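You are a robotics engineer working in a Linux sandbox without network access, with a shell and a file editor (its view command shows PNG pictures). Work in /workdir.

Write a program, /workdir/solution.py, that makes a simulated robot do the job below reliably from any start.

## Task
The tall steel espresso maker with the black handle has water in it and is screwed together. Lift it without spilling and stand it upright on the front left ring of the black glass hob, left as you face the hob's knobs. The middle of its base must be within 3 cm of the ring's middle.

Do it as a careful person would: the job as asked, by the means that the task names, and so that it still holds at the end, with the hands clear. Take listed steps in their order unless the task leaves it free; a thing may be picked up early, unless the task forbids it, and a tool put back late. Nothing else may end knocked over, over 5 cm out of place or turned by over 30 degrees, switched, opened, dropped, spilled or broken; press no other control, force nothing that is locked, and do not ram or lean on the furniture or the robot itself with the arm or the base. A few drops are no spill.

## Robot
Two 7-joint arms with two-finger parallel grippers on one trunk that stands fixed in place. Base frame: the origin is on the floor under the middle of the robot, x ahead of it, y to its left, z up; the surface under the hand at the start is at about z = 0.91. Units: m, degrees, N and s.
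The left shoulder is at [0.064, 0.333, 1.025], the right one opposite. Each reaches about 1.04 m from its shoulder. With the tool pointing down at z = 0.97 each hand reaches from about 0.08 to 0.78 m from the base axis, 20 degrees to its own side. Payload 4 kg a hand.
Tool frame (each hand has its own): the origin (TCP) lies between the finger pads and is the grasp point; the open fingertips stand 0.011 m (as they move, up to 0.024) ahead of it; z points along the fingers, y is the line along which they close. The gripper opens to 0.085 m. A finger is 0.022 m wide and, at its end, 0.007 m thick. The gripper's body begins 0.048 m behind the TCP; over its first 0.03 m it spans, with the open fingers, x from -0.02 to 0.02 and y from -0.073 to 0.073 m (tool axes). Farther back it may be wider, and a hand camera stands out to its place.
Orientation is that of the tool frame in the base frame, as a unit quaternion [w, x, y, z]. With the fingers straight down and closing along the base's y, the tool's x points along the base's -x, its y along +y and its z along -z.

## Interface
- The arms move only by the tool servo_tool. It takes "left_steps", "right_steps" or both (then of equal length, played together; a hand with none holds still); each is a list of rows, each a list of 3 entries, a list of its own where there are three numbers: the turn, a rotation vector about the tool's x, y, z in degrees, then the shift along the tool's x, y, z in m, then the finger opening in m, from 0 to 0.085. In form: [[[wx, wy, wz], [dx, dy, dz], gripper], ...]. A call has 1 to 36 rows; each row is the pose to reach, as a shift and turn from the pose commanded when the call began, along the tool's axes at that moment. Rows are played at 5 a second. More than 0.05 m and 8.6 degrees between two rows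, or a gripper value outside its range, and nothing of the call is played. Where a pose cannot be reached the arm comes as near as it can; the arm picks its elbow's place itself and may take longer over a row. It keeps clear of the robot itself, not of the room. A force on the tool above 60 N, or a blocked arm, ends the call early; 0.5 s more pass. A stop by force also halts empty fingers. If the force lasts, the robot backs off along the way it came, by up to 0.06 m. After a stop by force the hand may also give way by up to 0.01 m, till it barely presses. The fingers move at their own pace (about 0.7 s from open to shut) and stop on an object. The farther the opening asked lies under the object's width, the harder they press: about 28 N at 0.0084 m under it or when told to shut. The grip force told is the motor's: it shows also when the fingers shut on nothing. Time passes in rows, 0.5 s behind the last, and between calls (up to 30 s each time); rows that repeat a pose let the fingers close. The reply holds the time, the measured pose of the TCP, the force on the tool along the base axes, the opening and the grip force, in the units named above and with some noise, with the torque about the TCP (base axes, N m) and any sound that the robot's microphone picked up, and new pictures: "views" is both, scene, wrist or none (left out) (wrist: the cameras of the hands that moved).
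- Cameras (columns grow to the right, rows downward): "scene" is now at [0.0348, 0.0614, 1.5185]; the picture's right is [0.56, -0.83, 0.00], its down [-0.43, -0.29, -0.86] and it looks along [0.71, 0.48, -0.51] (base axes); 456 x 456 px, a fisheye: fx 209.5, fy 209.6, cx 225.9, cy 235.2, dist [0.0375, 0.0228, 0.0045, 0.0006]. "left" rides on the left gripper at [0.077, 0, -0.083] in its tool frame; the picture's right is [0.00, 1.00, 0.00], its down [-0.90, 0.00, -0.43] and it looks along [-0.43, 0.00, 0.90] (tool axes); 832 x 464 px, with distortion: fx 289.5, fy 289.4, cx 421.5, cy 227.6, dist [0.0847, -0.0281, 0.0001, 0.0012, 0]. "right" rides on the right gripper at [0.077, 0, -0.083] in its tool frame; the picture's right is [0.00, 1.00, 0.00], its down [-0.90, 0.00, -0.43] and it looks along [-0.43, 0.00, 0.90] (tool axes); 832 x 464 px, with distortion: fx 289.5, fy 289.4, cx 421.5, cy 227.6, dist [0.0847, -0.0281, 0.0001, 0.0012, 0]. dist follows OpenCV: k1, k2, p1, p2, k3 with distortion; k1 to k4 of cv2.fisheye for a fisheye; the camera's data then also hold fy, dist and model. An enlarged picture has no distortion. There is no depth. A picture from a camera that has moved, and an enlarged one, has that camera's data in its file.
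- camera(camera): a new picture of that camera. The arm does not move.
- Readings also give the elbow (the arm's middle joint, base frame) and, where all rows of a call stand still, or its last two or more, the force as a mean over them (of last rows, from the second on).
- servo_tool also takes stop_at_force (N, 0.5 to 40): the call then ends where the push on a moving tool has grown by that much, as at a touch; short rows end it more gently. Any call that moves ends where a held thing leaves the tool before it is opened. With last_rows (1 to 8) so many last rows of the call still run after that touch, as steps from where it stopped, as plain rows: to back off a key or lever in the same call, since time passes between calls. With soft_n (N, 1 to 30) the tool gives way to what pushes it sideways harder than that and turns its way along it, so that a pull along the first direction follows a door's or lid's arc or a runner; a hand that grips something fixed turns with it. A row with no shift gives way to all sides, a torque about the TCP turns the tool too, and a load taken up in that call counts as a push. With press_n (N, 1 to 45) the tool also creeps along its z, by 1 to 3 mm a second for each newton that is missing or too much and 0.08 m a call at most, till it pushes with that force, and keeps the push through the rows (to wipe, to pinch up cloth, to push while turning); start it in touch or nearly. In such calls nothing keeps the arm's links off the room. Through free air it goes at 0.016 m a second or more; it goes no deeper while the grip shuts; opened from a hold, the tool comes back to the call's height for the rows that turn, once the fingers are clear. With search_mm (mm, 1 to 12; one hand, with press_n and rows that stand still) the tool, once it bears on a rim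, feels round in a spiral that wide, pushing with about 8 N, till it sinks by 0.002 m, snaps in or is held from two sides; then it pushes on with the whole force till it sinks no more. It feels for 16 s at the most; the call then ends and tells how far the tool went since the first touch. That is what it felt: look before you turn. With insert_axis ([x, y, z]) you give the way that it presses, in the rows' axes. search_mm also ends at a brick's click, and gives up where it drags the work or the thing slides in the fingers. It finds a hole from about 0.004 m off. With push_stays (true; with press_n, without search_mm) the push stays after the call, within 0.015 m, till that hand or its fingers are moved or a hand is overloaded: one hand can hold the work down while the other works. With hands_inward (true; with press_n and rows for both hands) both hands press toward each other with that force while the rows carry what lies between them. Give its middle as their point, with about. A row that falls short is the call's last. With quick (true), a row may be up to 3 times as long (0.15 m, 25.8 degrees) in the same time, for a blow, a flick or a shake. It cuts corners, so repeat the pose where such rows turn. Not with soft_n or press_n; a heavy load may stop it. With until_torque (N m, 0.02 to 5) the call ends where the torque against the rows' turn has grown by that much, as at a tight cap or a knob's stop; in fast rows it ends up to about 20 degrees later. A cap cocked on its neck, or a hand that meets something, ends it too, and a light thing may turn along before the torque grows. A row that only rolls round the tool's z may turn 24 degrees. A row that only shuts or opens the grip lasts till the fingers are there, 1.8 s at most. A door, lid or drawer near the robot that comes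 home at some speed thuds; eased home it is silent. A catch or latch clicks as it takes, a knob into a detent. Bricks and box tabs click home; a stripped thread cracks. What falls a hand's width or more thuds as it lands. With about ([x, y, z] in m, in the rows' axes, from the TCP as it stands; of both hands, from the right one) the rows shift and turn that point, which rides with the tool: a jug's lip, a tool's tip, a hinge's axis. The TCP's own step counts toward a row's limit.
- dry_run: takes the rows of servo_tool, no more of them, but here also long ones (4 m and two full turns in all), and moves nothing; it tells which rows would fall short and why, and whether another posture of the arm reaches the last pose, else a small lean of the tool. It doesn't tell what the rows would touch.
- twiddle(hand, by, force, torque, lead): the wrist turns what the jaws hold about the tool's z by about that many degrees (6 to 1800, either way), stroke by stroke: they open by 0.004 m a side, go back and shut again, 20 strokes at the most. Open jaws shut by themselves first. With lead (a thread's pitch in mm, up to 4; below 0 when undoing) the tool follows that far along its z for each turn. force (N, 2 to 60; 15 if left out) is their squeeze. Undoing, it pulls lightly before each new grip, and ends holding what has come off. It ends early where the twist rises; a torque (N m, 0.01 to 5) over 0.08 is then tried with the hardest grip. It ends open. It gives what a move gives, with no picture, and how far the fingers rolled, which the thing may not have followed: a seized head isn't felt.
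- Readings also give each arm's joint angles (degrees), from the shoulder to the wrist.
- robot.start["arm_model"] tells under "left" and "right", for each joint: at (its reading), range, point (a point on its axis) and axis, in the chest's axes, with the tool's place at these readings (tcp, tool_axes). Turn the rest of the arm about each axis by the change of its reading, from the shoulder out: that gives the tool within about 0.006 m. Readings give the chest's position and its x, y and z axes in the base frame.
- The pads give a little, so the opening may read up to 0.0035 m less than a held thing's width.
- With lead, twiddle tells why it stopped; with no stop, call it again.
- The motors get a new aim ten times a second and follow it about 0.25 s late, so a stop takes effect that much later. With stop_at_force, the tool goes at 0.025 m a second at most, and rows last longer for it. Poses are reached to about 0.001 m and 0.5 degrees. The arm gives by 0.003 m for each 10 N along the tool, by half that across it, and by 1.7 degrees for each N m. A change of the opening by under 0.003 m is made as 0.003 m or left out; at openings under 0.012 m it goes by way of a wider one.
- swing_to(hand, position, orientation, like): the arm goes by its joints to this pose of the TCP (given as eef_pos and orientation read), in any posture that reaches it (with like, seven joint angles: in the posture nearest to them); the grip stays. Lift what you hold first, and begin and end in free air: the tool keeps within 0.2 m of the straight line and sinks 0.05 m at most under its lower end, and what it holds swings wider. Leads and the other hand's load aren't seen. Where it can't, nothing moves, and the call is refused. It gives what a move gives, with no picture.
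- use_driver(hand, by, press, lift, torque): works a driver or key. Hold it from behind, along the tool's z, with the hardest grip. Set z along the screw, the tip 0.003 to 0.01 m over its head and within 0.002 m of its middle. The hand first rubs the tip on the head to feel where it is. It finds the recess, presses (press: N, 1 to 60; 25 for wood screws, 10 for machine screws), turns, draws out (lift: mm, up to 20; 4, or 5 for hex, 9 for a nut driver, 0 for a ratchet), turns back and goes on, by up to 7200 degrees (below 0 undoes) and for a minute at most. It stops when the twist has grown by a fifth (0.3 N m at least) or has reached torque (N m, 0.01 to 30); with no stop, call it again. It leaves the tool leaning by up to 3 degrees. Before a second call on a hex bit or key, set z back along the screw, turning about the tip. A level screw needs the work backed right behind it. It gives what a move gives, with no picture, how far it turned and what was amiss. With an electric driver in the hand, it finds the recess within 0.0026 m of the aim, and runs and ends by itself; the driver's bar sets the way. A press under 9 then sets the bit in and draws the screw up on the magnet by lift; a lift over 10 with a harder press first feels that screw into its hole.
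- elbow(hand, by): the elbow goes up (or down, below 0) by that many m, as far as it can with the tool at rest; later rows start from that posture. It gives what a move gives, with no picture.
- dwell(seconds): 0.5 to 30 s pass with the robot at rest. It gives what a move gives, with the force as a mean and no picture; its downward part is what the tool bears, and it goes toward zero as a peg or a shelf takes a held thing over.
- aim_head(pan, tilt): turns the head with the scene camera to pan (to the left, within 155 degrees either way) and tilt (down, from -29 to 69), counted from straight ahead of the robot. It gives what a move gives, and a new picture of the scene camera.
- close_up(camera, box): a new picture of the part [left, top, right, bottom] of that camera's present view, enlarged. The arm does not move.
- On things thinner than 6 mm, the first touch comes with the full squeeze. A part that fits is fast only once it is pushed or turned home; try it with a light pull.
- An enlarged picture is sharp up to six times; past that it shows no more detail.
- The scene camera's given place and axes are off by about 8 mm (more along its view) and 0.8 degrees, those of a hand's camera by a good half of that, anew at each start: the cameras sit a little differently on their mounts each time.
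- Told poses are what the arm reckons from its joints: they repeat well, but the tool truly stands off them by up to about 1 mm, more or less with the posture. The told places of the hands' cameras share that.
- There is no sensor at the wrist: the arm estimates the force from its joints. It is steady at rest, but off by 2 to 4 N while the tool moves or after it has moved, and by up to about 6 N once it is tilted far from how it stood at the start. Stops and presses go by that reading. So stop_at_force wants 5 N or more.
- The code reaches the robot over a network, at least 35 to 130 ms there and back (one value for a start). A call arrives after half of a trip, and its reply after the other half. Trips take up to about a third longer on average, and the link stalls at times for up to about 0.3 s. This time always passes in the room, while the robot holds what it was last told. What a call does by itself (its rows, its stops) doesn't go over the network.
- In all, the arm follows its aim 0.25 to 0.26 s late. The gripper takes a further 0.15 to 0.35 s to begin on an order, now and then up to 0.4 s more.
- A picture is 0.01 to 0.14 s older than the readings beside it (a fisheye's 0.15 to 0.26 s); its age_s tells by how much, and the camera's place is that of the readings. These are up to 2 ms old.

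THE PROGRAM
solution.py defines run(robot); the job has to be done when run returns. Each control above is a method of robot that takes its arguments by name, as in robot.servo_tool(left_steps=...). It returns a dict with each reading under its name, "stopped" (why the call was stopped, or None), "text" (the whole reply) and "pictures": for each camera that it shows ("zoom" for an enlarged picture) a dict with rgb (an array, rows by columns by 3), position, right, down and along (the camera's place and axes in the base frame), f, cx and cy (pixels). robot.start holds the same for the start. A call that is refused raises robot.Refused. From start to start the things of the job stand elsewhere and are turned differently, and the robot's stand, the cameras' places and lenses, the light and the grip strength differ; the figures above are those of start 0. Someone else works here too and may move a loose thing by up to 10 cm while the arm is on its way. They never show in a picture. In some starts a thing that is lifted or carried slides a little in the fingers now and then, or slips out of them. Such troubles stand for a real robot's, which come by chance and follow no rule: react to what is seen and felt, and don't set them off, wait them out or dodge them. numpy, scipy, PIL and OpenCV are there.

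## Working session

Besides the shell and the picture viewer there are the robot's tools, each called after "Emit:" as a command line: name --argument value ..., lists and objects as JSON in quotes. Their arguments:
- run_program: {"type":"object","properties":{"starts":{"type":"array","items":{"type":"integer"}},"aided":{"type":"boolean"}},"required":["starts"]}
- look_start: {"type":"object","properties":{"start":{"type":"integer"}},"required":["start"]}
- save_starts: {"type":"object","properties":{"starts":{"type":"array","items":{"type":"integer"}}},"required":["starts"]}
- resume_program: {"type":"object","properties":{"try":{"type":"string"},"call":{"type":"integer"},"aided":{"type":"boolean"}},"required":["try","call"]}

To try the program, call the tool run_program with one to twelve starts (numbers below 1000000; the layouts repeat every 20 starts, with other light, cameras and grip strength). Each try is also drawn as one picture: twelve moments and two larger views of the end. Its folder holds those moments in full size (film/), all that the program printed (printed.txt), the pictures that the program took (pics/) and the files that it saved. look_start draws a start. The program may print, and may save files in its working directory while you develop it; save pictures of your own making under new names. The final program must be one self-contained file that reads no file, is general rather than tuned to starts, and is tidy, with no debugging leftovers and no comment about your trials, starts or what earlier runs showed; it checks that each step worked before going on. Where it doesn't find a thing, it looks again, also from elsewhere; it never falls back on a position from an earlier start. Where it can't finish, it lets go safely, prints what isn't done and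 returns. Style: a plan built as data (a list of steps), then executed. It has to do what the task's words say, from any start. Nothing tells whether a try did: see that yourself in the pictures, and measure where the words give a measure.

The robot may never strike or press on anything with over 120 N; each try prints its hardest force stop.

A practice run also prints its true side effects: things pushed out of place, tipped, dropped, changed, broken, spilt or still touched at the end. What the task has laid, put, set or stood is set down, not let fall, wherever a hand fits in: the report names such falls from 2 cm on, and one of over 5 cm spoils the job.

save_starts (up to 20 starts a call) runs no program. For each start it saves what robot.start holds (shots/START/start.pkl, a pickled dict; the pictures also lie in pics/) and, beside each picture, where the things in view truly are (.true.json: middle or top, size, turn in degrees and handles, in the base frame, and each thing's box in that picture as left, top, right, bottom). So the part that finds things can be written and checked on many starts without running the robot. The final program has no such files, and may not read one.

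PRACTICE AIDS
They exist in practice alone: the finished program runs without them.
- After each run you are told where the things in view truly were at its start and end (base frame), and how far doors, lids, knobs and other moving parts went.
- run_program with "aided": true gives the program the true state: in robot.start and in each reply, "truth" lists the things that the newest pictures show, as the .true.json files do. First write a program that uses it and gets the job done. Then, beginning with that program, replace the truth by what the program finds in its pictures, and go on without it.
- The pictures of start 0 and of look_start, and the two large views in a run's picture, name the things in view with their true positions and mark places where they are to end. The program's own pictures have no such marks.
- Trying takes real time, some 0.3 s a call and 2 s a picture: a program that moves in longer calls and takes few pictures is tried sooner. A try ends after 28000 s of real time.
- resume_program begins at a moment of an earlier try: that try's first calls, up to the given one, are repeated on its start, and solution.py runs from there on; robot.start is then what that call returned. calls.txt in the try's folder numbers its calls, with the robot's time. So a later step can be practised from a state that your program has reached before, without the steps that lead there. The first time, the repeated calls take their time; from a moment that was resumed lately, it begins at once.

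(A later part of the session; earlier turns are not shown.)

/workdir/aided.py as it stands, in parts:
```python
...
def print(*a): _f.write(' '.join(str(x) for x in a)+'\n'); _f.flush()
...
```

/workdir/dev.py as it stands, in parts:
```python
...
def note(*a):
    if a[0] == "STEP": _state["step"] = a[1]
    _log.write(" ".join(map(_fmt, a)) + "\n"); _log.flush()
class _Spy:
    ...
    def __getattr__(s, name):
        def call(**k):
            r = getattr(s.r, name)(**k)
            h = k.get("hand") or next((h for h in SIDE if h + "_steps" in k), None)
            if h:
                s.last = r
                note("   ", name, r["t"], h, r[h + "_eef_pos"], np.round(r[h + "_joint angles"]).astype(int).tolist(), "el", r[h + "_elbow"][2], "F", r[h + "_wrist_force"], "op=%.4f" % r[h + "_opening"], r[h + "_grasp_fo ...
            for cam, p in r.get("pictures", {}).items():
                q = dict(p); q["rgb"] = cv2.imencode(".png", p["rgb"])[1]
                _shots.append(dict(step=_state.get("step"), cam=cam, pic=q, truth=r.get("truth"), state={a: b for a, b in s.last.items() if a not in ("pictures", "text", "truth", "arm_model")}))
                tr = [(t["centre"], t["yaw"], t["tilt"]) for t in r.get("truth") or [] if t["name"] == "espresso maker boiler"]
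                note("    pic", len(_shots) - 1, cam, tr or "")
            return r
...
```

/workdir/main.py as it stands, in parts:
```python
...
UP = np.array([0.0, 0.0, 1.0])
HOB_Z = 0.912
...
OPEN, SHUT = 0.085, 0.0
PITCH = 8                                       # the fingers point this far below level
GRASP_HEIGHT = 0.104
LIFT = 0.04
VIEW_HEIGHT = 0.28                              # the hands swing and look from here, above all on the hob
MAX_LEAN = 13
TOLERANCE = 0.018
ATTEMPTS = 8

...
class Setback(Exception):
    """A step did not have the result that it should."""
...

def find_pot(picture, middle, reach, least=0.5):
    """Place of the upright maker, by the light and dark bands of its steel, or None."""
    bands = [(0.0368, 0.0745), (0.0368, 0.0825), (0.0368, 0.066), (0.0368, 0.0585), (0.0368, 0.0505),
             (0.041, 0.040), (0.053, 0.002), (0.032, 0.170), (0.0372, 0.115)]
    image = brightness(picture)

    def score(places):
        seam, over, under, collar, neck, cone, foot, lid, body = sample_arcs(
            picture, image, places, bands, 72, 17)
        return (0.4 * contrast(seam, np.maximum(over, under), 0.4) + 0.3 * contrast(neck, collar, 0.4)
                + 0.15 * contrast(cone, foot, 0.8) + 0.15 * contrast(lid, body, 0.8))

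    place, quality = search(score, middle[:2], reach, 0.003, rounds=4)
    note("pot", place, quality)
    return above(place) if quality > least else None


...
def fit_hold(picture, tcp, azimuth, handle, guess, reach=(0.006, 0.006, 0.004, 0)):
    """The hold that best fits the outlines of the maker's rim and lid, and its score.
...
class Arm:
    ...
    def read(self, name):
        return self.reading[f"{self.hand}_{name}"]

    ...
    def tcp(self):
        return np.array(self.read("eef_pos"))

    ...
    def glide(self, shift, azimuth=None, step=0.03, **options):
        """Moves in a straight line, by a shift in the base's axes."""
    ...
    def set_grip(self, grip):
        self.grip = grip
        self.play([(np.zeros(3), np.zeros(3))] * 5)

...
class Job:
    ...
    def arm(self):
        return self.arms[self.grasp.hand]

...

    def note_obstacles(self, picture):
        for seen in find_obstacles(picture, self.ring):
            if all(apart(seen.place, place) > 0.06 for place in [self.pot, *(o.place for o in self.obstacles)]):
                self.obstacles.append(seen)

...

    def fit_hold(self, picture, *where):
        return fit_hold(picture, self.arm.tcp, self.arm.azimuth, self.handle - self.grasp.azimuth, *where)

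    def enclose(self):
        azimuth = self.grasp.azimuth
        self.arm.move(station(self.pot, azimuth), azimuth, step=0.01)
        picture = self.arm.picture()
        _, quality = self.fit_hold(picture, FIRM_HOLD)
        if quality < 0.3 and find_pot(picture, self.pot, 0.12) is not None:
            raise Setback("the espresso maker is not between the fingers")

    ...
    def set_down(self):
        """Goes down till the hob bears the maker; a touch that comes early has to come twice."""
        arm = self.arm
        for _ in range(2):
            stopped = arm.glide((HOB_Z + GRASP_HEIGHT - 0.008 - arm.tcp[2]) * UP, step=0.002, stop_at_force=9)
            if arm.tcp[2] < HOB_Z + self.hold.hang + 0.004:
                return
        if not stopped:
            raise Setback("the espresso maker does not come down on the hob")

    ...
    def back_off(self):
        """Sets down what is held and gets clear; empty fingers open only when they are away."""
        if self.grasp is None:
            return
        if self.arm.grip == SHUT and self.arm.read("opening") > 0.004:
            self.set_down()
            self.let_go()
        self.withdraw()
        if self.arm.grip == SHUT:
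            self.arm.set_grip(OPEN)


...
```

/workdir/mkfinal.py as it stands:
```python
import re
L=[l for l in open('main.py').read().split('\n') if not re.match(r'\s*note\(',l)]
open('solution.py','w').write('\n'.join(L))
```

```bash
cd /workdir && python3 - <<'E'
s=open('main.py').read()
def rep(a,b):
    global s
    assert a in s,a
    s=s.replace(a,b)
rep("def find_pot(picture, middle, reach, least=0.5):","def find_pot(picture, middle, reach, least=0.45):")
rep("note_obstacles","add_obstacles")
rep('''    def fit_hold(self, picture, *where):''','''    def see_hold(self, picture, *where):''')
rep("self.fit_hold(","self.see_hold(")
rep('''        for _ in range(2):
            if arm.tcp[2] > HOB_Z + GRASP_HEIGHT + 0.012:
                arm.glide((HOB_Z + GRASP_HEIGHT - arm.tcp[2]) * UP, step=0.004, stop_at_force=15)
''','''        for _ in range(3):
            if arm.tcp[2] < HOB_Z + GRASP_HEIGHT + 0.012:
                return
            arm.glide((HOB_Z + GRASP_HEIGHT - arm.tcp[2]) * UP, step=0.004, stop_at_force=15)
        raise Setback("the open fingers are held up beside the espresso maker")
''')
rep('''        if self.arm.grip == SHUT:
            self.arm.set_grip(OPEN)
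''','''        if self.arm.grip == SHUT:
            self.arm.set_grip(OPEN)
''')
rep("MAX_LEAN = 13\nTOLERANCE = 0.018\n","MAX_LEAN = 13                                   # beyond this the maker is set down and gripped anew\nTOLERANCE = 0.018                               # from the ring's middle\n")
rep("GRASP_HEIGHT = 0.104\nLIFT = 0.04\n","GRASP_HEIGHT = 0.104                            # heights are counted from the glass\nLIFT = 0.04\n")
open('main.py','w').write(s)
E
python3 mkfinal.py; python3 -m py_compile solution.py; grep -n 'note\|pickle\|open(' solution.py; awk 'length>120{print FNR": "length}' solution.py; python3 - <<'E'
import ast
t=ast.parse(open('/workdir/solution.py').read())
defs={n.name for n in ast.walk(t) if isinstance(n,(ast.FunctionDef,ast.ClassDef))}|{x.id for n in t.body if isinstance(n,ast.Assign) for y in n.targets for x in ast.walk(y) if isinstance(x,ast.Name)}
used={n.id for n in ast.walk(t) if isinstance(n,ast.Name) and isinstance(n.ctx,ast.Load)}|{n.attr for n in ast.walk(t) if isinstance(n,ast.Attribute)}
print('unused',defs-used)
E
md5sum solution.py
```

```text
unused {'__init__', 'run'}
c9936cfd60cdd6db7879e80ceedfe184  solution.py
```

Emit:
run_program --starts '[3102,4104,5306,6407,7511,8613,9715,10819,11900,12012,13117,14208]'

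```text
start 3102: the program ran to its end; ended at 79 s after 37 calls; force stops 0; side effects: none; picture: runs/014_start3102/film.png
truly, at the start (base frame, m): espresso maker boiler middle [0.861, 0.019, 0.946], turned -94.0 degrees; front left ring top [0.695, 0.155, 0.912], turned -90.0 degrees; espresso cup middle [0.595, 0.43, 0.938], turned 150.0 degrees; oven mode dial middle [0.275, 0.12, 0.802], turned to 0.0 degrees (shut 0.0, open 270.0); oven temperature dial middle [0.275, -0.22, 0.802], turned to 0.0 degrees (shut 0.0, open 260.0); espresso cup middle [0.7, 0.42, 0.938], turned 110.0 degrees
truly, at the end (base frame, m): espresso maker boiler middle [0.695, 0.156, 0.946], turned -104.0 degrees; front left ring top [0.695, 0.155, 0.912], turned -90.0 degrees; espresso maker lid middle [0.693, 0.149, 1.08], turned to -0.0 degrees (shut 0.0, open 108.0); espresso maker top middle [0.693, 0.148, 1.024], turned -104.0 degrees; trivet middle [0.65, -0.54, 0.919], turned -90.0 degrees; espresso cup middle [0.595, 0.43, 0.938], turned 150.0 degrees; espresso cup middle [0.7, 0.42, 0.938], turned 110.0 degrees; spoon middle [0.66, -0.68, 0.919], turned -5.0 degrees; swing-top jar lid middle [0.923, 0.294, 1.019], turned to 192.0 degrees (shut 0.0, open 192.0); teaspoon middle [0.68, 0.525, 0.917], turned 5.0 degrees; sugar bowl lid middle [0.835, 0.495, 0.986], turned -90.0 degrees; sponge middle [0.61, -0.78, 0.926]; sugar bowl middle [0.835, 0.495, 0.942], turned -90.0 degrees
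truly, parts that move: oven mode dial turns from 0 (shut) to 270 (open) degrees: 0 at the start, 0 to 0 on the way, 0 at the end; oven temperature dial turns from 0 (shut) to 260 (open) degrees: 0 at the start, 0 to 0 on the way, 0 at the end; swing-top jar lid turns from 0 (shut) to 192 (open) degrees: 192 at the start, 192 to 192 on the way, 192 at the end; top cutlery unit drawer slides from 0 (shut) to 475 (open) mm: 0 at the start, 0 to 0 on the way, 0 at the end; espresso maker lid turns from 0 (shut) to 108 (open) degrees: -0 at the start, -0 to -0 on the way, -0 at the end; swing-top jar clasp turns from 0 (shut) to 75 (open) degrees: 33 at the start, 33 to 33 on the way, 33 at the end; timer dial turns from 0 (shut) to 300 (open) degrees: 0 at the start, 0 to 0 on the way, 0 at the end; rear left ring knob turns from 0 (shut) to 285 (open) degrees: 0 at the start, 0 to 0 on the way, 0 at the end
Step 'clear the view' failed: it found no way there; nothing moved
The espresso maker stands on the front left ring, 1 mm off its middle.

start 4104: the program ran to its end; ended at 84 s after 39 calls; force stops 0; side effects: none; picture: runs/014_start4104/film.png
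truly, at the start (base frame, m): espresso maker boiler middle [0.861, -0.23, 0.946], turned -94.0 degrees; front left ring top [0.695, 0.155, 0.912], turned -90.0 degrees; espresso cup middle [0.595, 0.43, 0.938], turned 150.0 degrees; oven temperature dial middle [0.275, -0.22, 0.802], turned to 0.0 degrees (shut 0.0, open 260.0); oven mode dial middle [0.275, 0.12, 0.802], turned to 0.0 degrees (shut 0.0, open 270.0); espresso cup middle [0.7, 0.42, 0.938], turned 110.0 degrees
truly, at the end (base frame, m): espresso maker boiler middle [0.698, 0.153, 0.946], turned -74.0 degrees; front left ring top [0.695, 0.155, 0.912], turned -90.0 degrees; espresso maker lid middle [0.7, 0.146, 1.08], turned to -0.0 degrees (shut 0.0, open 108.0); espresso maker top middle [0.701, 0.145, 1.024], turned -74.0 degrees; espresso cup middle [0.595, 0.43, 0.938], turned 150.0 degrees; espresso cup middle [0.7, 0.42, 0.938], turned 110.0 degrees; teaspoon middle [0.68, 0.525, 0.917], turned 5.0 degrees; saucer middle [0.63, 0.61, 0.918], turned -90.0 degrees; sugar bowl lid middle [0.835, 0.495, 0.986], turned -90.0 degrees; sugar bowl middle [0.835, 0.495, 0.942], turned -90.0 degrees; mug middle [0.81, 0.64, 0.957], turned -140.0 degrees; saucer middle [0.65, 0.75, 0.918], turned -90.0 degrees; top cutlery unit drawer middle [0.49, 0.552, 0.78], slid to 0.0 (shut 0.0, open 0.475); swing-top jar lid middle [0.923, 0.045, 1.019], turned to 192.0 degrees (shut 0.0, open 192.0)
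truly, parts that move: oven temperature dial turns from 0 (shut) to 260 (open) degrees: 0 at the start, 0 to 0 on the way, 0 at the end; oven mode dial turns from 0 (shut) to 270 (open) degrees: 0 at the start, 0 to 0 on the way, 0 at the end; top cutlery unit drawer slides from 0 (shut) to 475 (open) mm: 0 at the start, 0 to 0 on the way, 0 at the end; espresso maker lid turns from 0 (shut) to 108 (open) degrees: -0 at the start, -0 to -0 on the way, -0 at the end; swing-top jar lid turns from 0 (shut) to 192 (open) degrees: 192 at the start, 192 to 192 on the way, 192 at the end; swing-top jar clasp turns from 0 (shut) to 75 (open) degrees: 33 at the start, 33 to 33 on the way, 33 at the end; timer start key slides from 0 (shut) to 2 (open) mm: -0 at the start, -0 to -0 on the way, -0 at the end; rear right ring knob turns from 0 (shut) to 285 (open) degrees: 0 at the start, 0 to 0 on the way, 0 at the end
The espresso maker stands on the front left ring, 3 mm off its middle.

start 5306: the program ran to its end; ended at 73 s after 35 calls; force stops 0; side effects: none; picture: runs/014_start5306/film.png
truly, at the start (base frame, m): espresso maker boiler middle [0.861, 0.022, 0.946], turned -94.0 degrees; front left ring top [0.695, 0.105, 0.912], turned -90.0 degrees; oven temperature dial middle [0.275, -0.27, 0.802], turned to 0.0 degrees (shut 0.0, open 260.0); oven mode dial middle [0.275, 0.07, 0.802], turned to 0.0 degrees (shut 0.0, open 270.0); espresso cup middle [0.595, 0.38, 0.938], turned 150.0 degrees; espresso maker lid middle [0.86, 0.014, 1.08], turned to -0.0 degrees (shut 0.0, open 108.0); espresso maker top middle [0.86, 0.013, 1.024], turned -94.0 degrees
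truly, at the end (base frame, m): espresso maker boiler middle [0.702, 0.106, 0.946], turned -99.0 degrees; front left ring top [0.695, 0.105, 0.912], turned -90.0 degrees; espresso maker lid middle [0.701, 0.099, 1.08], turned to -0.0 degrees (shut 0.0, open 108.0); espresso maker top middle [0.701, 0.098, 1.024], turned -99.0 degrees; espresso cup middle [0.595, 0.38, 0.938], turned 150.0 degrees; trivet middle [0.65, -0.59, 0.919], turned -90.0 degrees; espresso cup middle [0.7, 0.37, 0.938], turned 110.0 degrees; swing-top jar lid middle [0.923, 0.297, 1.019], turned to 192.0 degrees (shut 0.0, open 192.0); teaspoon middle [0.68, 0.475, 0.917], turned 5.0 degrees; spoon middle [0.66, -0.73, 0.919], turned -5.0 degrees; sugar bowl lid middle [0.835, 0.445, 0.986], turned -90.0 degrees; sugar bowl middle [0.835, 0.445, 0.942], turned -90.0 degrees
truly, parts that move: oven temperature dial turns from 0 (shut) to 260 (open) degrees: 0 at the start, 0 to 0 on the way, 0 at the end; oven mode dial turns from 0 (shut) to 270 (open) degrees: 0 at the start, 0 to 0 on the way, 0 at the end; espresso maker lid turns from 0 (shut) to 108 (open) degrees: -0 at the start, -0 to -0 on the way, -0 at the end; swing-top jar lid turns from 0 (shut) to 192 (open) degrees: 192 at the start, 192 to 192 on the way, 192 at the end; top cutlery unit drawer slides from 0 (shut) to 475 (open) mm: 0 at the start, 0 to 0 on the way, 0 at the end; swing-top jar clasp turns from 0 (shut) to 75 (open) degrees: 33 at the start, 33 to 33 on the way, 33 at the end; rear left ring knob turns from 0 (shut) to 285 (open) degrees: 0 at the start, 0 to 0 on the way, 0 at the end; front left ring knob turns from 0 (shut) to 285 (open) degrees: 0 at the start, 0 to 0 on the way, 0 at the end
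The espresso maker stands on the front left ring, 6 mm off its middle.

start 6407: the program ran to its end; ended at 80 s after 38 calls; force stops 0; side effects: none; picture: runs/014_start6407/film.png
truly, at the start (base frame, m): espresso maker boiler middle [0.778, -0.171, 0.946], turned -94.0 degrees; front left ring top [0.695, 0.105, 0.912], turned -90.0 degrees; espresso cup middle [0.595, 0.38, 0.938], turned 150.0 degrees; oven temperature dial middle [0.275, -0.27, 0.802], turned to 0.0 degrees (shut 0.0, open 260.0); oven mode dial middle [0.275, 0.07, 0.802], turned to 0.0 degrees (shut 0.0, open 270.0); espresso maker lid middle [0.777, -0.179, 1.08], turned to -0.0 degrees (shut 0.0, open 108.0); espresso maker top middle [0.777, -0.18, 1.024], turned -94.0 degrees; espresso cup middle [0.7, 0.37, 0.938], turned 110.0 degrees; swing-top jar lid middle [0.841, 0.104, 1.019], turned to 192.0 degrees (shut 0.0, open 192.0)
truly, at the end (base frame, m): espresso maker boiler middle [0.696, 0.101, 0.946], turned -95.0 degrees; front left ring top [0.695, 0.105, 0.912], turned -90.0 degrees; espresso maker lid middle [0.696, 0.093, 1.08], turned to -0.0 degrees (shut 0.0, open 108.0); espresso maker top middle [0.695, 0.092, 1.024], turned -95.0 degrees; espresso cup middle [0.595, 0.38, 0.938], turned 150.0 degrees; trivet middle [0.65, -0.59, 0.919], turned -90.0 degrees; espresso cup middle [0.7, 0.37, 0.938], turned 110.0 degrees; swing-top jar lid middle [0.841, 0.104, 1.019], turned to 192.0 degrees (shut 0.0, open 192.0); teaspoon middle [0.68, 0.475, 0.917], turned 5.0 degrees; sugar bowl lid middle [0.835, 0.445, 0.986], turned -90.0 degrees; spoon middle [0.66, -0.73, 0.919], turned -5.0 degrees; sugar bowl middle [0.835, 0.445,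 0.942], turned -90.0 degrees; swing-top coffee jar middle [0.877, -0.003, 0.977], turned -71.0 degrees
truly, parts that move: oven temperature dial turns from 0 (shut) to 260 (open) degrees: 0 at the start, 0 to 0 on the way, 0 at the end; oven mode dial turns from 0 (shut) to 270 (open) degrees: 0 at the start, 0 to 0 on the way, 0 at the end; espresso maker lid turns from 0 (shut) to 108 (open) degrees: -0 at the start, -0 to -0 on the way, -0 at the end; swing-top jar lid turns from 0 (shut) to 192 (open) degrees: 192 at the start, 192 to 192 on the way, 192 at the end; top cutlery unit drawer slides from 0 (shut) to 475 (open) mm: 0 at the start, 0 to 0 on the way, 0 at the end; swing-top jar clasp turns from 0 (shut) to 75 (open) degrees: 33 at the start, 33 to 33 on the way, 33 at the end; timer dial turns from 0 (shut) to 300 (open) degrees: 0 at the start, 0 to 0 on the way, 0 at the end; timer start key slides from 0 (shut) to 2 (open) mm: -0 at the start, -0 to -0 on the way, -0 at the end
The espresso maker stands on the front left ring, 3 mm off its middle.

start 7511: the program ran to its end; ended at 93 s after 40 calls; force stops 0; side effects: none; picture: runs/014_start7511/film.png
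truly, at the start (base frame, m): espresso maker boiler middle [0.849, -0.121, 0.946], turned -94.0 degrees; front left ring top [0.745, 0.155, 0.912], turned -90.0 degrees; oven temperature dial middle [0.325, -0.22, 0.802], turned to 0.0 degrees (shut 0.0, open 260.0); oven mode dial middle [0.325, 0.12, 0.802], turned to 0.0 degrees (shut 0.0, open 270.0); espresso maker lid middle [0.848, -0.129, 1.08], turned to -0.0 degrees (shut 0.0, open 108.0); espresso maker top middle [0.848, -0.13, 1.024], turned -94.0 degrees
truly, at the end (base frame, m): espresso maker boiler middle [0.746, 0.156, 0.946], turned -84.0 degrees; front left ring top [0.745, 0.155, 0.912], turned -90.0 degrees; espresso maker lid middle [0.747, 0.148, 1.08], turned to -0.0 degrees (shut 0.0, open 108.0); espresso maker top middle [0.747, 0.147, 1.024], turned -84.0 degrees; espresso cup middle [0.75, 0.42, 0.938], turned 110.0 degrees; teaspoon middle [0.73, 0.525, 0.917], turned 5.0 degrees; saucer middle [0.68, 0.61, 0.918], turned -90.0 degrees; swing-top jar lid middle [0.911, 0.154, 1.019], turned to 192.0 degrees (shut 0.0, open 192.0); sugar bowl lid middle [0.885, 0.495, 0.986], turned -90.0 degrees; sugar bowl middle [0.885, 0.495, 0.942], turned -90.0 degrees; top cutlery unit drawer middle [0.54, 0.552, 0.78], slid to 0.0 (shut 0.0, open 0.475); mug middle [0.86, 0.64, 0.957], turned -140.0 degrees; saucer middle [0.7, 0.75, 0.918], turned -90.0 degrees
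truly, parts that move: oven temperature dial turns from 0 (shut) to 260 (open) degrees: 0 at the start, 0 to 0 on the way, 0 at the end; oven mode dial turns from 0 (shut) to 270 (open) degrees: 0 at the start, 0 to 0 on the way, 0 at the end; espresso maker lid turns from 0 (shut) to 108 (open) degrees: -0 at the start, -0 to -0 on the way, -0 at the end; top cutlery unit drawer slides from 0 (shut) to 475 (open) mm: 0 at the start, 0 to 0 on the way, 0 at the end; swing-top jar lid turns from 0 (shut) to 192 (open) degrees: 192 at the start, 192 to 192 on the way, 192 at the end; swing-top jar clasp turns from 0 (shut) to 75 (open) degrees: 33 at the start, 33 to 33 on the way, 33 at the end; timer dial turns from 0 (shut) to 300 (open) degrees: 0 at the start, 0 to 0 on the way, 0 at the end; timer start key slides from 0 (shut) to 2 (open) mm: -0 at the start, -0 to -0 on the way, -0 at the end
The espresso maker stands on the front left ring, 2 mm off its middle.

start 8613: the program ran to its end; ended at 88 s after 42 calls; force stops 0; side effects: none; picture: runs/014_start8613/film.png
truly, at the start (base frame, m): espresso maker boiler middle [0.861, -0.209, 0.946], turned -94.0 degrees; front left ring top [0.695, 0.205, 0.912], turned -90.0 degrees; oven temperature dial middle [0.275, -0.17, 0.802], turned to 0.0 degrees (shut 0.0, open 260.0); oven mode dial middle [0.275, 0.17, 0.802], turned to 0.0 degrees (shut 0.0, open 270.0); espresso cup middle [0.595, 0.48, 0.938], turned 150.0 degrees; trivet middle [0.65, -0.49, 0.919], turned -90.0 degrees; espresso cup middle [0.7, 0.47, 0.938], turned 110.0 degrees
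truly, at the end (base frame, m): espresso maker boiler middle [0.698, 0.209, 0.946], turned -66.0 degrees; front left ring top [0.695, 0.205, 0.912], turned -90.0 degrees; espresso maker lid middle [0.701, 0.202, 1.08], turned to -0.0 degrees (shut 0.0, open 108.0); espresso maker top middle [0.701, 0.201, 1.024], turned -66.0 degrees; espresso cup middle [0.595, 0.48, 0.938], turned 150.0 degrees; espresso cup middle [0.7, 0.47, 0.938], turned 110.0 degrees; teaspoon middle [0.68, 0.575, 0.917], turned 5.0 degrees; sugar bowl lid middle [0.835, 0.545, 0.986], turned -90.0 degrees; saucer middle [0.63, 0.66, 0.918], turned -90.0 degrees; sugar bowl middle [0.835, 0.545, 0.942], turned -90.0 degrees; mug middle [0.81, 0.69, 0.957], turned -140.0 degrees
truly, parts that move: oven temperature dial turns from 0 (shut) to 260 (open) degrees: 0 at the start, 0 to 0 on the way, 0 at the end; oven mode dial turns from 0 (shut) to 270 (open) degrees: 0 at the start, 0 to 0 on the way, 0 at the end; espresso maker lid turns from 0 (shut) to 108 (open) degrees: -0 at the start, -0 to -0 on the way, -0 at the end; swing-top jar lid turns from 0 (shut) to 192 (open) degrees: 192 at the start, 192 to 192 on the way, 192 at the end; swing-top jar clasp turns from 0 (shut) to 75 (open) degrees: 33 at the start, 33 to 33 on the way, 33 at the end; timer start key slides from 0 (shut) to 2 (open) mm: -0 at the start, -0 to -0 on the way, -0 at the end; rear right ring knob turns from 0 (shut) to 285 (open) degrees: 0 at the start, 0 to 0 on the way, 0 at the end; timer dial turns from 0 (shut) to 300 (open) degrees: 0 at the start, 0 to 0 on the way, 0 at the end
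The espresso maker has shifted in the fingers: 2.7 cm down, leaning by 1 degrees.
The espresso maker stands on the front left ring, 5 mm off its middle.

start 9715: the program ran to its end; ended at 79 s after 36 calls; force stops 0; side effects: none; picture: runs/014_start9715/film.png
truly, at the start (base frame, m): espresso maker boiler middle [0.861, 0.005, 0.946], turned -94.0 degrees; front left ring top [0.695, 0.105, 0.912], turned -90.0 degrees; espresso cup middle [0.595, 0.38, 0.938], turned 150.0 degrees; oven mode dial middle [0.275, 0.07, 0.802], turned to 0.0 degrees (shut 0.0, open 270.0); espresso cup middle [0.7, 0.37, 0.938], turned 110.0 degrees; oven temperature dial middle [0.275, -0.27, 0.802], turned to 0.0 degrees (shut 0.0, open 260.0); teaspoon middle [0.68, 0.475, 0.917], turned 5.0 degrees; top cutlery unit drawer middle [0.49, 0.502, 0.78], slid to 0.0 (shut 0.0, open 0.475)
truly, at the end (base frame, m): espresso maker boiler middle [0.697, 0.102, 0.946], turned -99.0 degrees; front left ring top [0.695, 0.105, 0.912], turned -90.0 degrees; espresso maker lid middle [0.696, 0.095, 1.08], turned to -0.0 degrees (shut 0.0, open 108.0); espresso maker top middle [0.696, 0.094, 1.024], turned -99.0 degrees; espresso cup middle [0.595, 0.38, 0.938], turned 150.0 degrees; trivet middle [0.65, -0.59, 0.919], turned -90.0 degrees; espresso cup middle [0.7, 0.37, 0.938], turned 110.0 degrees; swing-top jar lid middle [0.923, 0.279, 1.019], turned to 192.0 degrees (shut 0.0, open 192.0); teaspoon middle [0.68, 0.475, 0.917], turned 5.0 degrees; spoon middle [0.66, -0.73, 0.919], turned -5.0 degrees; sugar bowl lid middle [0.835, 0.445, 0.986], turned -90.0 degrees; sugar bowl middle [0.835, 0.445, 0.942], turned -90.0 degrees
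truly, parts that move: oven mode dial turns from 0 (shut) to 270 (open) degrees: 0 at the start, 0 to 0 on the way, 0 at the end; oven temperature dial turns from 0 (shut) to 260 (open) degrees: 0 at the start, 0 to 0 on the way, 0 at the end; top cutlery unit drawer slides from 0 (shut) to 475 (open) mm: 0 at the start, 0 to 0 on the way, 0 at the end; swing-top jar lid turns from 0 (shut) to 192 (open) degrees: 192 at the start, 192 to 192 on the way, 192 at the end; espresso maker lid turns from 0 (shut) to 108 (open) degrees: -0 at the start, -0 to -0 on the way, -0 at the end; swing-top jar clasp turns from 0 (shut) to 75 (open) degrees: 33 at the start, 33 to 33 on the way, 33 at the end; rear left ring knob turns from 0 (shut) to 285 (open) degrees: 0 at the start, 0 to 0 on the way, 0 at the end; front left ring knob turns from 0 (shut) to 285 (open) degrees: 0 at the start, 0 to 0 on the way, 0 at the end
The espresso maker stands on the front left ring, 4 mm off its middle.

start 10819: the program ran to its end; ended at 82 s after 35 calls; force stops 0; side effects: none; picture: runs/014_start10819/film.png
truly, at the start (base frame, m): espresso maker boiler middle [0.861, 0.069, 0.946], turned -94.0 degrees; front left ring top [0.695, 0.205, 0.912], turned -90.0 degrees; oven temperature dial middle [0.275, -0.17, 0.802], turned to 0.0 degrees (shut 0.0, open 260.0); oven mode dial middle [0.275, 0.17, 0.802], turned to 0.0 degrees (shut 0.0, open 270.0); espresso cup middle [0.595, 0.48, 0.938], turned 150.0 degrees
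truly, at the end (base frame, m): espresso maker boiler middle [0.699, 0.208, 0.946], turned -93.0 degrees; front left ring top [0.695, 0.205, 0.912], turned -90.0 degrees; espresso maker lid middle [0.699, 0.2, 1.08], turned to -0.0 degrees (shut 0.0, open 108.0); espresso maker top middle [0.699, 0.199, 1.024], turned -93.0 degrees; trivet middle [0.65, -0.49, 0.919], turned -90.0 degrees; espresso cup middle [0.595, 0.48, 0.938], turned 150.0 degrees; espresso cup middle [0.7, 0.47, 0.938], turned 110.0 degrees; spoon middle [0.66, -0.63, 0.919], turned -5.0 degrees; sponge middle [0.61, -0.73, 0.926]; swing-top jar lid middle [0.923, 0.343, 1.019], turned to 192.0 degrees (shut 0.0, open 192.0); teaspoon middle [0.68, 0.575, 0.917], turned 5.0 degrees; sugar bowl lid middle [0.835, 0.545, 0.986], turned -90.0 degrees; milk pan middle [0.86, -0.72, 0.959], turned -80.0 degrees; sugar bowl middle [0.835, 0.545, 0.942], turned -90.0 degrees
truly, parts that move: oven temperature dial turns from 0 (shut) to 260 (open) degrees: 0 at the start, 0 to 0 on the way, 0 at the end; oven mode dial turns from 0 (shut) to 270 (open) degrees: 0 at the start, 0 to 0 on the way, 0 at the end; swing-top jar lid turns from 0 (shut) to 192 (open) degrees: 192 at the start, 192 to 192 on the way, 192 at the end; espresso maker lid turns from 0 (shut) to 108 (open) degrees: -0 at the start, -0 to -0 on the way, -0 at the end; swing-top jar clasp turns from 0 (shut) to 75 (open) degrees: 33 at the start, 33 to 33 on the way, 33 at the end; rear left ring knob turns from 0 (shut) to 285 (open) degrees: 0 at the start, 0 to 0 on the way, 0 at the end; timer dial turns from 0 (shut) to 300 (open) degrees: 0 at the start, 0 to 0 on the way, 0 at the end; front left ring knob turns from 0 (shut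) to 285 (open) degrees: 0 at the start, 0 to 0 on the way, 0 at the end
The espresso maker stands on the front left ring, 4 mm off its middle.

start 11900: the program ran to its end; ended at 79 s after 36 calls; force stops 0; side effects: none; picture: runs/014_start11900/film.png
truly, at the start (base frame, m): espresso maker boiler middle [0.911, 0.026, 0.946], turned -94.0 degrees; front left ring top [0.745, 0.155, 0.912], turned -90.0 degrees; oven temperature dial middle [0.325, -0.22, 0.802], turned to 0.0 degrees (shut 0.0, open 260.0); oven mode dial middle [0.325, 0.12, 0.802], turned to 0.0 degrees (shut 0.0, open 270.0); espresso cup middle [0.645, 0.43, 0.938], turned 150.0 degrees; espresso cup middle [0.75, 0.42, 0.938], turned 110.0 degrees
truly, at the end (base frame, m): espresso maker boiler middle [0.747, 0.155, 0.946], turned -94.0 degrees; front left ring top [0.745, 0.155, 0.912], turned -90.0 degrees; espresso maker lid middle [0.747, 0.148, 1.08], turned to -0.0 degrees (shut 0.0, open 108.0); espresso maker top middle [0.747, 0.147, 1.024], turned -94.0 degrees; trivet middle [0.7, -0.54, 0.919], turned -90.0 degrees; espresso cup middle [0.645, 0.43, 0.938], turned 150.0 degrees; espresso cup middle [0.75, 0.42, 0.938], turned 110.0 degrees; spoon middle [0.71, -0.68, 0.919], turned -5.0 degrees; swing-top jar lid middle [0.973, 0.3, 1.019], turned to 192.0 degrees (shut 0.0, open 192.0); sponge middle [0.66, -0.78, 0.926]; sugar bowl lid middle [0.885, 0.495, 0.986], turned -90.0 degrees
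truly, parts that move: oven temperature dial turns from 0 (shut) to 260 (open) degrees: 0 at the start, 0 to 0 on the way, 0 at the end; oven mode dial turns from 0 (shut) to 270 (open) degrees: 0 at the start, 0 to 0 on the way, 0 at the end; top cutlery unit drawer slides from 0 (shut) to 475 (open) mm: 0 at the start, 0 to 0 on the way, 0 at the end; espresso maker lid turns from 0 (shut) to 108 (open) degrees: -0 at the start, -0 to -0 on the way, -0 at the end; swing-top jar lid turns from 0 (shut) to 192 (open) degrees: 192 at the start, 192 to 192 on the way, 192 at the end; swing-top jar clasp turns from 0 (shut) to 75 (open) degrees: 33 at the start, 33 to 33 on the way, 33 at the end; rear left ring knob turns from 0 (shut) to 285 (open) degrees: 0 at the start, 0 to 0 on the way, 0 at the end; timer dial turns from 0 (shut) to 300 (open) degrees: 0 at the start, 0 to 0 on the way, 0 at the end
The espresso maker stands on the front left ring, 3 mm off its middle.

start 12012: the program ran to its end; ended at 80 s after 36 calls; force stops 0; side effects: none; picture: runs/014_start12012/film.png
truly, at the start (base frame, m): espresso maker boiler middle [0.911, -0.07, 0.946], turned -94.0 degrees; front left ring top [0.745, 0.105, 0.912], turned -90.0 degrees; oven mode dial middle [0.325, 0.07, 0.802], turned to 0.0 degrees (shut 0.0, open 270.0); oven temperature dial middle [0.325, -0.27, 0.802], turned to 0.0 degrees (shut 0.0, open 260.0)
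truly, at the end (base frame, m): espresso maker boiler middle [0.75, 0.108, 0.946], turned -94.0 degrees; front left ring top [0.745, 0.105, 0.912], turned -90.0 degrees; espresso maker lid middle [0.749, 0.1, 1.08], turned to -0.0 degrees (shut 0.0, open 108.0); espresso maker top middle [0.749, 0.099, 1.024], turned -94.0 degrees; espresso cup middle [0.645, 0.38, 0.938], turned 150.0 degrees; espresso cup middle [0.75, 0.37, 0.938], turned 110.0 degrees; saucer middle [0.68, 0.56, 0.918], turned -90.0 degrees; teaspoon middle [0.73, 0.475, 0.917], turned 5.0 degrees; sugar bowl lid middle [0.885, 0.445, 0.986], turned -90.0 degrees; sugar bowl middle [0.885, 0.445, 0.942], turned -90.0 degrees; saucer middle [0.7, 0.7, 0.918], turned -90.0 degrees; mug middle [0.86, 0.59, 0.957], turned -140.0 degrees; top cutlery unit drawer middle [0.54, 0.502, 0.78], slid to 0.0 (shut 0.0, open 0.475); swing-top jar lid middle [0.973, 0.205, 1.019], turned to 192.0 degrees (shut 0.0, open 192.0)
truly, parts that move: oven mode dial turns from 0 (shut) to 270 (open) degrees: 0 at the start, 0 to 0 on the way, 0 at the end; oven temperature dial turns from 0 (shut) to 260 (open) degrees: 0 at the start, 0 to 0 on the way, 0 at the end; top cutlery unit drawer slides from 0 (shut) to 475 (open) mm: 0 at the start, 0 to 0 on the way, 0 at the end; espresso maker lid turns from 0 (shut) to 108 (open) degrees: -0 at the start, -0 to -0 on the way, -0 at the end; swing-top jar clasp turns from 0 (shut) to 75 (open) degrees: 33 at the start, 33 to 33 on the way, 33 at the end; swing-top jar lid turns from 0 (shut) to 192 (open) degrees: 192 at the start, 192 to 192 on the way, 192 at the end; timer dial turns from 0 (shut) to 300 (open) degrees: 0 at the start, 0 to 0 on the way, 0 at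 the end; timer start key slides from 0 (shut) to 2 (open) mm: -0 at the start, -0 to -0 on the way, -0 at the end
The espresso maker stands on the front left ring, 4 mm off its middle.

start 13117: the program ran to its end; ended at 83 s after 37 calls; force stops 0; side effects: none; picture: runs/014_start13117/film.png
truly, at the start (base frame, m): espresso maker boiler middle [0.748, -0.121, 0.946], turned -94.0 degrees; front left ring top [0.695, 0.155, 0.912], turned -90.0 degrees; espresso maker lid middle [0.747, -0.129, 1.08], turned to -0.0 degrees (shut 0.0, open 108.0); espresso maker top middle [0.747, -0.13, 1.024], turned -94.0 degrees; oven temperature dial middle [0.275, -0.22, 0.802], turned to 0.0 degrees (shut 0.0, open 260.0); oven mode dial middle [0.275, 0.12, 0.802], turned to 0.0 degrees (shut 0.0, open 270.0)
truly, at the end (base frame, m): espresso maker boiler middle [0.697, 0.157, 0.946], turned -94.0 degrees; front left ring top [0.695, 0.155, 0.912], turned -90.0 degrees; espresso maker lid middle [0.697, 0.15, 1.08], turned to -0.0 degrees (shut 0.0, open 108.0); espresso maker top middle [0.697, 0.149, 1.024], turned -94.0 degrees; trivet middle [0.65, -0.54, 0.919], turned -90.0 degrees; espresso cup middle [0.595, 0.43, 0.938], turned 150.0 degrees; swing-top jar lid middle [0.81, 0.154, 1.019], turned to 192.0 degrees (shut 0.0, open 192.0); espresso cup middle [0.7, 0.42, 0.938], turned 110.0 degrees; spoon middle [0.66, -0.68, 0.919], turned -5.0 degrees; teaspoon middle [0.68, 0.525, 0.917], turned 5.0 degrees; swing-top coffee jar middle [0.846, 0.047, 0.977], turned -71.0 degrees; sugar bowl lid middle [0.835, 0.495, 0.986], turned -90.0 degrees; sponge middle [0.61, -0.78, 0.926]; sugar bowl middle [0.835, 0.495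, 0.942], turned -90.0 degrees; swing-top jar clasp middle [0.868, -0.019, 1.005], turned to 33.0 degrees (shut 0.0, open 75.0)
truly, parts that move: espresso maker lid turns from 0 (shut) to 108 (open) degrees: -0 at the start, -0 to -0 on the way, -0 at the end; oven temperature dial turns from 0 (shut) to 260 (open) degrees: 0 at the start, 0 to 0 on the way, 0 at the end; oven mode dial turns from 0 (shut) to 270 (open) degrees: 0 at the start, 0 to 0 on the way, 0 at the end; swing-top jar lid turns from 0 (shut) to 192 (open) degrees: 192 at the start, 192 to 192 on the way, 192 at the end; top cutlery unit drawer slides from 0 (shut) to 475 (open) mm: 0 at the start, 0 to 0 on the way, 0 at the end; swing-top jar clasp turns from 0 (shut) to 75 (open) degrees: 33 at the start, 33 to 33 on the way, 33 at the end; timer start key slides from 0 (shut) to 2 (open) mm: -0 at the start, -0 to -0 on the way, -0 at the end; timer dial turns from 0 (shut) to 300 (open) degrees: 0 at the start, 0 to 0 on the way, 0 at the end
The espresso maker stands on the front left ring, 3 mm off its middle.

start 14208: the program ran to its end; ended at 146 s after 70 calls; force stops 0; side effects: none; picture: runs/014_start14208/film.png
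truly, at the start (base frame, m): espresso maker boiler middle [0.911, -0.113, 0.946], turned -94.0 degrees; front left ring top [0.745, 0.205, 0.912], turned -90.0 degrees; oven temperature dial middle [0.325, -0.17, 0.802], turned to 0.0 degrees (shut 0.0, open 260.0); oven mode dial middle [0.325, 0.17, 0.802], turned to 0.0 degrees (shut 0.0, open 270.0)
truly, at the end (base frame, m): espresso maker boiler middle [0.748, 0.207, 0.946], turned -88.0 degrees; espresso maker lid middle [0.748, 0.199, 1.08], turned to -0.0 degrees (shut 0.0, open 108.0); espresso maker top middle [0.748, 0.198, 1.024], turned -88.0 degrees; trivet middle [0.7, -0.49, 0.919], turned -90.0 degrees; espresso cup middle [0.645, 0.48, 0.938], turned 150.0 degrees; espresso cup middle [0.75, 0.47, 0.938], turned 110.0 degrees; spoon middle [0.71, -0.63, 0.919], turned -5.0 degrees; sponge middle [0.66, -0.73, 0.926]; teaspoon middle [0.73, 0.575, 0.917], turned 5.0 degrees; swing-top jar lid middle [0.973, 0.161, 1.019], turned to 192.0 degrees (shut 0.0, open 192.0); sugar bowl lid middle [0.885, 0.545, 0.986], turned -90.0 degrees; sugar bowl middle [0.885, 0.545, 0.942], turned -90.0 degrees
truly, parts that move: oven temperature dial turns from 0 (shut) to 260 (open) degrees: 0 at the start, 0 to 0 on the way, 0 at the end; oven mode dial turns from 0 (shut) to 270 (open) degrees: 0 at the start, 0 to 0 on the way, 0 at the end; top cutlery unit drawer slides from 0 (shut) to 475 (open) mm: 0 at the start, 0 to 0 on the way, 0 at the end; espresso maker lid turns from 0 (shut) to 108 (open) degrees: -0 at the start, -0 to -0 on the way, -0 at the end; swing-top jar lid turns from 0 (shut) to 192 (open) degrees: 192 at the start, 192 to 192 on the way, 192 at the end; swing-top jar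 clasp turns from 0 (shut) to 75 (open) degrees: 33 at the start, 33 to 33 on the way, 33 at the end; timer start key slides from 0 (shut) to 2 (open) mm: -0 at the start, -0 to -0 on the way, -0 at the end; rear right ring knob turns from 0 (shut) to 285 (open) degrees: 0 at the start, 0 to 0 on the way, 0 at the end
Step 'carry to the ring' failed: the right hand: it fell short
The espresso maker stands on the front left ring, 2 mm off its middle.
```

```bash
cd /workdir && cp solution.py final_v4.py; head -8 runs/014_start3102/calls.txt; sed -n '20,36p' runs/014_start14208/calls.txt | tr '\n' ';'; python3 - <<'E'
s=open('/workdir/dev.py').read()
s=s.replace("            r = getattr(s.r, name)(**k)\n","""            try: r = getattr(s.r, name)(**k)
            except s.Refused as e:
                note("REFUSED", name, k, e); raise
""")
open('/workdir/dev.py','w').write(s)
E
cat main.py dev.py > solution.py
```

```text
1 1.4 s servo_tool
2 2.8 s servo_tool
3 13.1 s swing_to
4 23.5 s swing_to
5 24.8 s aim_head
6 24.9 s close_up
7 31.2 s swing_to
8 31.3 s camera
20 54.3 s camera;21 56.7 s servo_tool;22 56.8 s camera;23 59.3 s servo_tool;24 59.4 s camera;25 62.3 s servo_tool;26 62.4 s camera;27 64.8 s servo_tool;28 64.9 s camera;29 67.3 s elbow;30 69.9 s servo_tool;31 70.0 s camera;32 72.5 s servo_tool;33 72.6 s camera;34 74.8 s servo_tool;35 75.0 s camera;36 77.3 s servo_tool;
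```

Emit:
run_program --starts '[3102,14208]' --aided true

```text
start 3102: the program ran to its end; ended at 75 s after 37 calls; force stops 0; side effects: none; picture: runs/015_start3102/film.png
truly, at the start (base frame, m): espresso maker boiler middle [0.861, 0.019, 0.946], turned -94.0 degrees; front left ring top [0.695, 0.155, 0.912], turned -90.0 degrees; espresso cup middle [0.595, 0.43, 0.938], turned 150.0 degrees; oven mode dial middle [0.275, 0.12, 0.802], turned to 0.0 degrees (shut 0.0, open 270.0); oven temperature dial middle [0.275, -0.22, 0.802], turned to 0.0 degrees (shut 0.0, open 260.0); espresso cup middle [0.7, 0.42, 0.938], turned 110.0 degrees
truly, at the end (base frame, m): espresso maker boiler middle [0.697, 0.155, 0.946], turned -104.0 degrees; front left ring top [0.695, 0.155, 0.912], turned -90.0 degrees; espresso maker lid middle [0.695, 0.148, 1.08], turned to -0.0 degrees (shut 0.0, open 108.0); espresso maker top middle [0.695, 0.146, 1.024], turned -104.0 degrees; trivet middle [0.65, -0.54, 0.919], turned -90.0 degrees; espresso cup middle [0.595, 0.43, 0.938], turned 150.0 degrees; espresso cup middle [0.7, 0.42, 0.938], turned 110.0 degrees; spoon middle [0.66, -0.68, 0.919], turned -5.0 degrees; swing-top jar lid middle [0.923, 0.294, 1.019], turned to 192.0 degrees (shut 0.0, open 192.0); teaspoon middle [0.68, 0.525, 0.917], turned 5.0 degrees; sugar bowl lid middle [0.835, 0.495, 0.986], turned -90.0 degrees; sponge middle [0.61, -0.78, 0.926]; sugar bowl middle [0.835, 0.495, 0.942], turned -90.0 degrees
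truly, parts that move: oven mode dial turns from 0 (shut) to 270 (open) degrees: 0 at the start, 0 to 0 on the way, 0 at the end; oven temperature dial turns from 0 (shut) to 260 (open) degrees: 0 at the start, 0 to 0 on the way, 0 at the end; swing-top jar lid turns from 0 (shut) to 192 (open) degrees: 192 at the start, 192 to 192 on the way, 192 at the end; top cutlery unit drawer slides from 0 (shut) to 475 (open) mm: 0 at the start, 0 to 0 on the way, 0 at the end; espresso maker lid turns from 0 (shut) to 108 (open) degrees: -0 at the start, -0 to -0 on the way, -0 at the end; swing-top jar clasp turns from 0 (shut) to 75 (open) degrees: 33 at the start, 33 to 33 on the way, 33 at the end; timer dial turns from 0 (shut) to 300 (open) degrees: 0 at the start, 0 to 0 on the way, 0 at the end; rear left ring knob turns from 0 (shut) to 285 (open) degrees: 0 at the start, 0 to 0 on the way, 0 at the end
Step 'clear the view' failed: it found no way there; nothing moved
The espresso maker stands on the front left ring, 1 mm off its middle.

start 14208: the program ran to its end; ended at 88 s after 42 calls; force stops 0; side effects: none; picture: runs/015_start14208/film.png
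truly, at the start (base frame, m): espresso maker boiler middle [0.911, -0.113, 0.946], turned -94.0 degrees; front left ring top [0.745, 0.205, 0.912], turned -90.0 degrees; oven temperature dial middle [0.325, -0.17, 0.802], turned to 0.0 degrees (shut 0.0, open 260.0); oven mode dial middle [0.325, 0.17, 0.802], turned to 0.0 degrees (shut 0.0, open 270.0)
truly, at the end (base frame, m): espresso maker boiler middle [0.751, 0.209, 0.946], turned -89.0 degrees; front left ring top [0.745, 0.205, 0.912], turned -90.0 degrees; espresso maker lid middle [0.751, 0.202, 1.08], turned to -0.0 degrees (shut 0.0, open 108.0); espresso maker top middle [0.751, 0.201, 1.024], turned -89.0 degrees; espresso cup middle [0.645, 0.48, 0.938], turned 150.0 degrees; espresso cup middle [0.75, 0.47, 0.938], turned 110.0 degrees; teaspoon middle [0.73, 0.575, 0.917], turned 5.0 degrees; saucer middle [0.68, 0.66, 0.918], turned -90.0 degrees; sugar bowl lid middle [0.885, 0.545, 0.986], turned -90.0 degrees; sugar bowl middle [0.885, 0.545, 0.942], turned -90.0 degrees; swing-top jar lid middle [0.973, 0.161, 1.019], turned to 192.0 degrees (shut 0.0, open 192.0); top cutlery unit drawer middle [0.54, 0.602, 0.78], slid to 0.0 (shut 0.0, open 0.475)
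truly, parts that move: oven temperature dial turns from 0 (shut) to 260 (open) degrees: 0 at the start, 0 to 0 on the way, 0 at the end; oven mode dial turns from 0 (shut) to 270 (open) degrees: 0 at the start, 0 to 0 on the way, 0 at the end; top cutlery unit drawer slides from 0 (shut) to 475 (open) mm: 0 at the start, 0 to 0 on the way, 0 at the end; espresso maker lid turns from 0 (shut) to 108 (open) degrees: -0 at the start, -0 to -0 on the way, -0 at the end; swing-top jar lid turns from 0 (shut) to 192 (open) degrees: 192 at the start, 192 to 192 on the way, 192 at the end; swing-top jar clasp turns from 0 (shut) to 75 (open) degrees: 33 at the start, 33 to 33 on the way, 33 at the end; timer start key slides from 0 (shut) to 2 (open) mm: -0 at the start, -0 to -0 on the way, -0 at the end; rear right ring knob turns from 0 (shut) to 285 (open) degrees: 0 at the start, 0 to 0 on the way, 0 at the end
The espresso maker stands on the front left ring, 7 mm off its middle.
```

```bash
cd /workdir && cp final_v4.py solution.py; head -10 runs/015_start3102/log.txt | cut -c1-330; grep cost runs/015_start14208/log.txt; sed -n '/STEP grip/,/STEP let go/p' runs/015_start14208/log.txt | grep -v '^hold' | cut -c1-130; tail -n +37 runs/014_start14208/calls.txt | head -8 | tr '\n' ';'; python3 - <<'E'
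import json,glob
for f in sorted(glob.glob('/workdir/runs/014_start14208/pics/*.json'))[:20]:
    d=json.load(open(f)); print(f.split('/')[-1], [round(x,3) for x in d['position']],end=' | ')
E
```

```text
STEP raise the hands
    servo_tool 1.40 left [0.4186, 0.2403, 1.192] [-20, 12, -46, 70, 9, 102, 157] el 1.44 F [1.2, -0.6, -0.6] op=0.0853 0.00  
    servo_tool 2.80 right [0.434, -0.2027, 1.1917] [-4, 14, -32, 65, 8, 102, 154] el 1.43 F [-0.8, 0.9, 0.0] op=0.0853 0.10  
STEP clear the view
    swing_to 13.10 left [0.5795, 0.4401, 1.1918] [-20, 1, 8, 131, 43, -42, -31] el 1.45 F [0.9, -3.3, -4.2] op=0.0853 0.10  
REFUSED swing_to {'hand': 'right', 'position': [0.58, -0.44, 1.1920000000000002], 'orientation': [0.0, 0.754709580222772, 2.3106316792641506e-17, 0.6560590289905073], 'like': [6.974452084641761, -0.01049980935966534, 35.06852894666568, 131.96142426583313, 44.137793640965164, -42.033111184105614, -31.529092847290354]} it found no
STEP back off
STEP clear the view
    swing_to 23.40 right [0.5805, -0.4401, 1.1919] [-15, 1, 13, 131, 44, -42, -31] el 1.45 F [-0.8, 0.3, -0.2] op=0.0853 0.10  
STEP survey the hob
cost Grasp(hand='right', azimuth=0, swivel=50) 18.28 Grasp(hand='right', azimuth=-10, swivel=30) 9.55
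cost Grasp(hand='right', azimuth=-10, swivel=30) 9.20 Grasp(hand='right', azimuth=-10, swivel=30) 9.20
STEP grip
    servo_tool 57.30 right [0.907, -0.112, 1.0157] [46, 64, 44, 70, -71, -21, 23] el 1.21 F [-0.3, 3.6, -2.5] op=0.0751 38.70  
STEP lift
    pic 10 right [([0.911, -0.113, 0.946], -94.0, 0)]
    servo_tool 60.10 right [0.9069, -0.1122, 1.0549] [47, 61, 47, 69, -78, -17, 31] el 1.23 F [1.1, 2.5, -10.8] op=0.0751 38.50  
    pic 11 right [([0.911, -0.113, 0.985], -94.0, 0)]
STEP carry to the ring
    servo_tool 62.90 right [0.8299, -0.091, 1.0558] [56, 55, 46, 84, -68, -24, 22] el 1.26 F [0.6, 2.6, -9.7] op=0.0751 38.60  
    pic 12 right [([0.834, -0.093, 0.986], -94.0, 0)]
    elbow 65.40 right [0.8303, -0.0911, 1.0555] [41, 49, 16, 83, -64, -41, 36] el 1.30 F [-0.2, 3.7, -9.3] op=0.0751 38.30  
    servo_tool 67.20 right [0.808, -0.0157, 1.056] [47, 51, 15, 78, -73, -45, 44] el 1.29 F [-0.2, 2.1, -9.6] op=0.0751 38.50  
    pic 13 right [([0.813, -0.017, 0.986], -93.0, 1)]
    servo_tool 70.30 right [0.788, 0.0595, 1.0566] [51, 54, 12, 70, -82, -48, 53] el 1.27 F [0.1, 2.6, -10.5] op=0.0751 38.50  
    pic 14 right [([0.792, 0.058, 0.987], -91.0, 0)]
    servo_tool 72.80 right [0.7655, 0.1346, 1.0565] [55, 58, 9, 60, -87, -53, 61] el 1.24 F [1.1, 1.8, -10.5] op=0.0751 38.40  
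    pic 15 right [([0.77, 0.134, 0.987], -90.0, 0)]
    servo_tool 75.20 right [0.7456, 0.2098, 1.0482] [58, 66, 5, 42, -94, -58, 74] el 1.19 F [1.0, 2.8, -9.5] op=0.0751 38.50  
    pic 16 right [([0.75, 0.208, 0.976], -89.0, 1)]
STEP set down
    servo_tool 80.80 right [0.7462, 0.21, 1.016] [58, 69, 6, 43, -92, -58, 69] el 1.18 F [1.6, 3.8, -9.6] op=0.0751 38.40  
STEP let go
37 82.4 s servo_tool;38 85.3 s servo_tool;39 87.3 s servo_tool;40 89.5 s servo_tool;41 97.6 s swing_to;42 98.7 s aim_head;43 98.9 s close_up;44 105.6 s swing_to;000_left.json [0.257, 0.173, 1.277] | 000_right.json [0.345, -0.182, 1.187] | 000_scene.json [0.043, 0.004, 1.524] | 007_scene.json [0.041, 0.0, 1.518] | 008_zoom.json [0.041, 0.0, 1.518] | 011_right.json [0.57, 0.049, 1.28] | 014_right.json [0.652, -0.114, 1.281] | 017_right.json [0.646, -0.065, 1.28] | 019_right.json [0.665, -0.069, 1.135] | 022_right.json [0.714, -0.078, 1.103] | 024_right.json [0.752, -0.084, 1.105] | 026_right.json [0.792, -0.091, 1.104] | 029_right.json [0.836, -0.099, 1.104] | 031_right.json [0.836, -0.099, 1.105] | 034_right.json [0.836, -0.099, 1.143] | 036_right.json [0.76, -0.077, 1.145] | 040_right.json [0.738, -0.004, 1.145] | 043_right.json [0.716, 0.069, 1.144] | 045_right.json [0.696, 0.142, 1.145] | 055_scene.json [0.041, 0.0, 1.518] | 
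```

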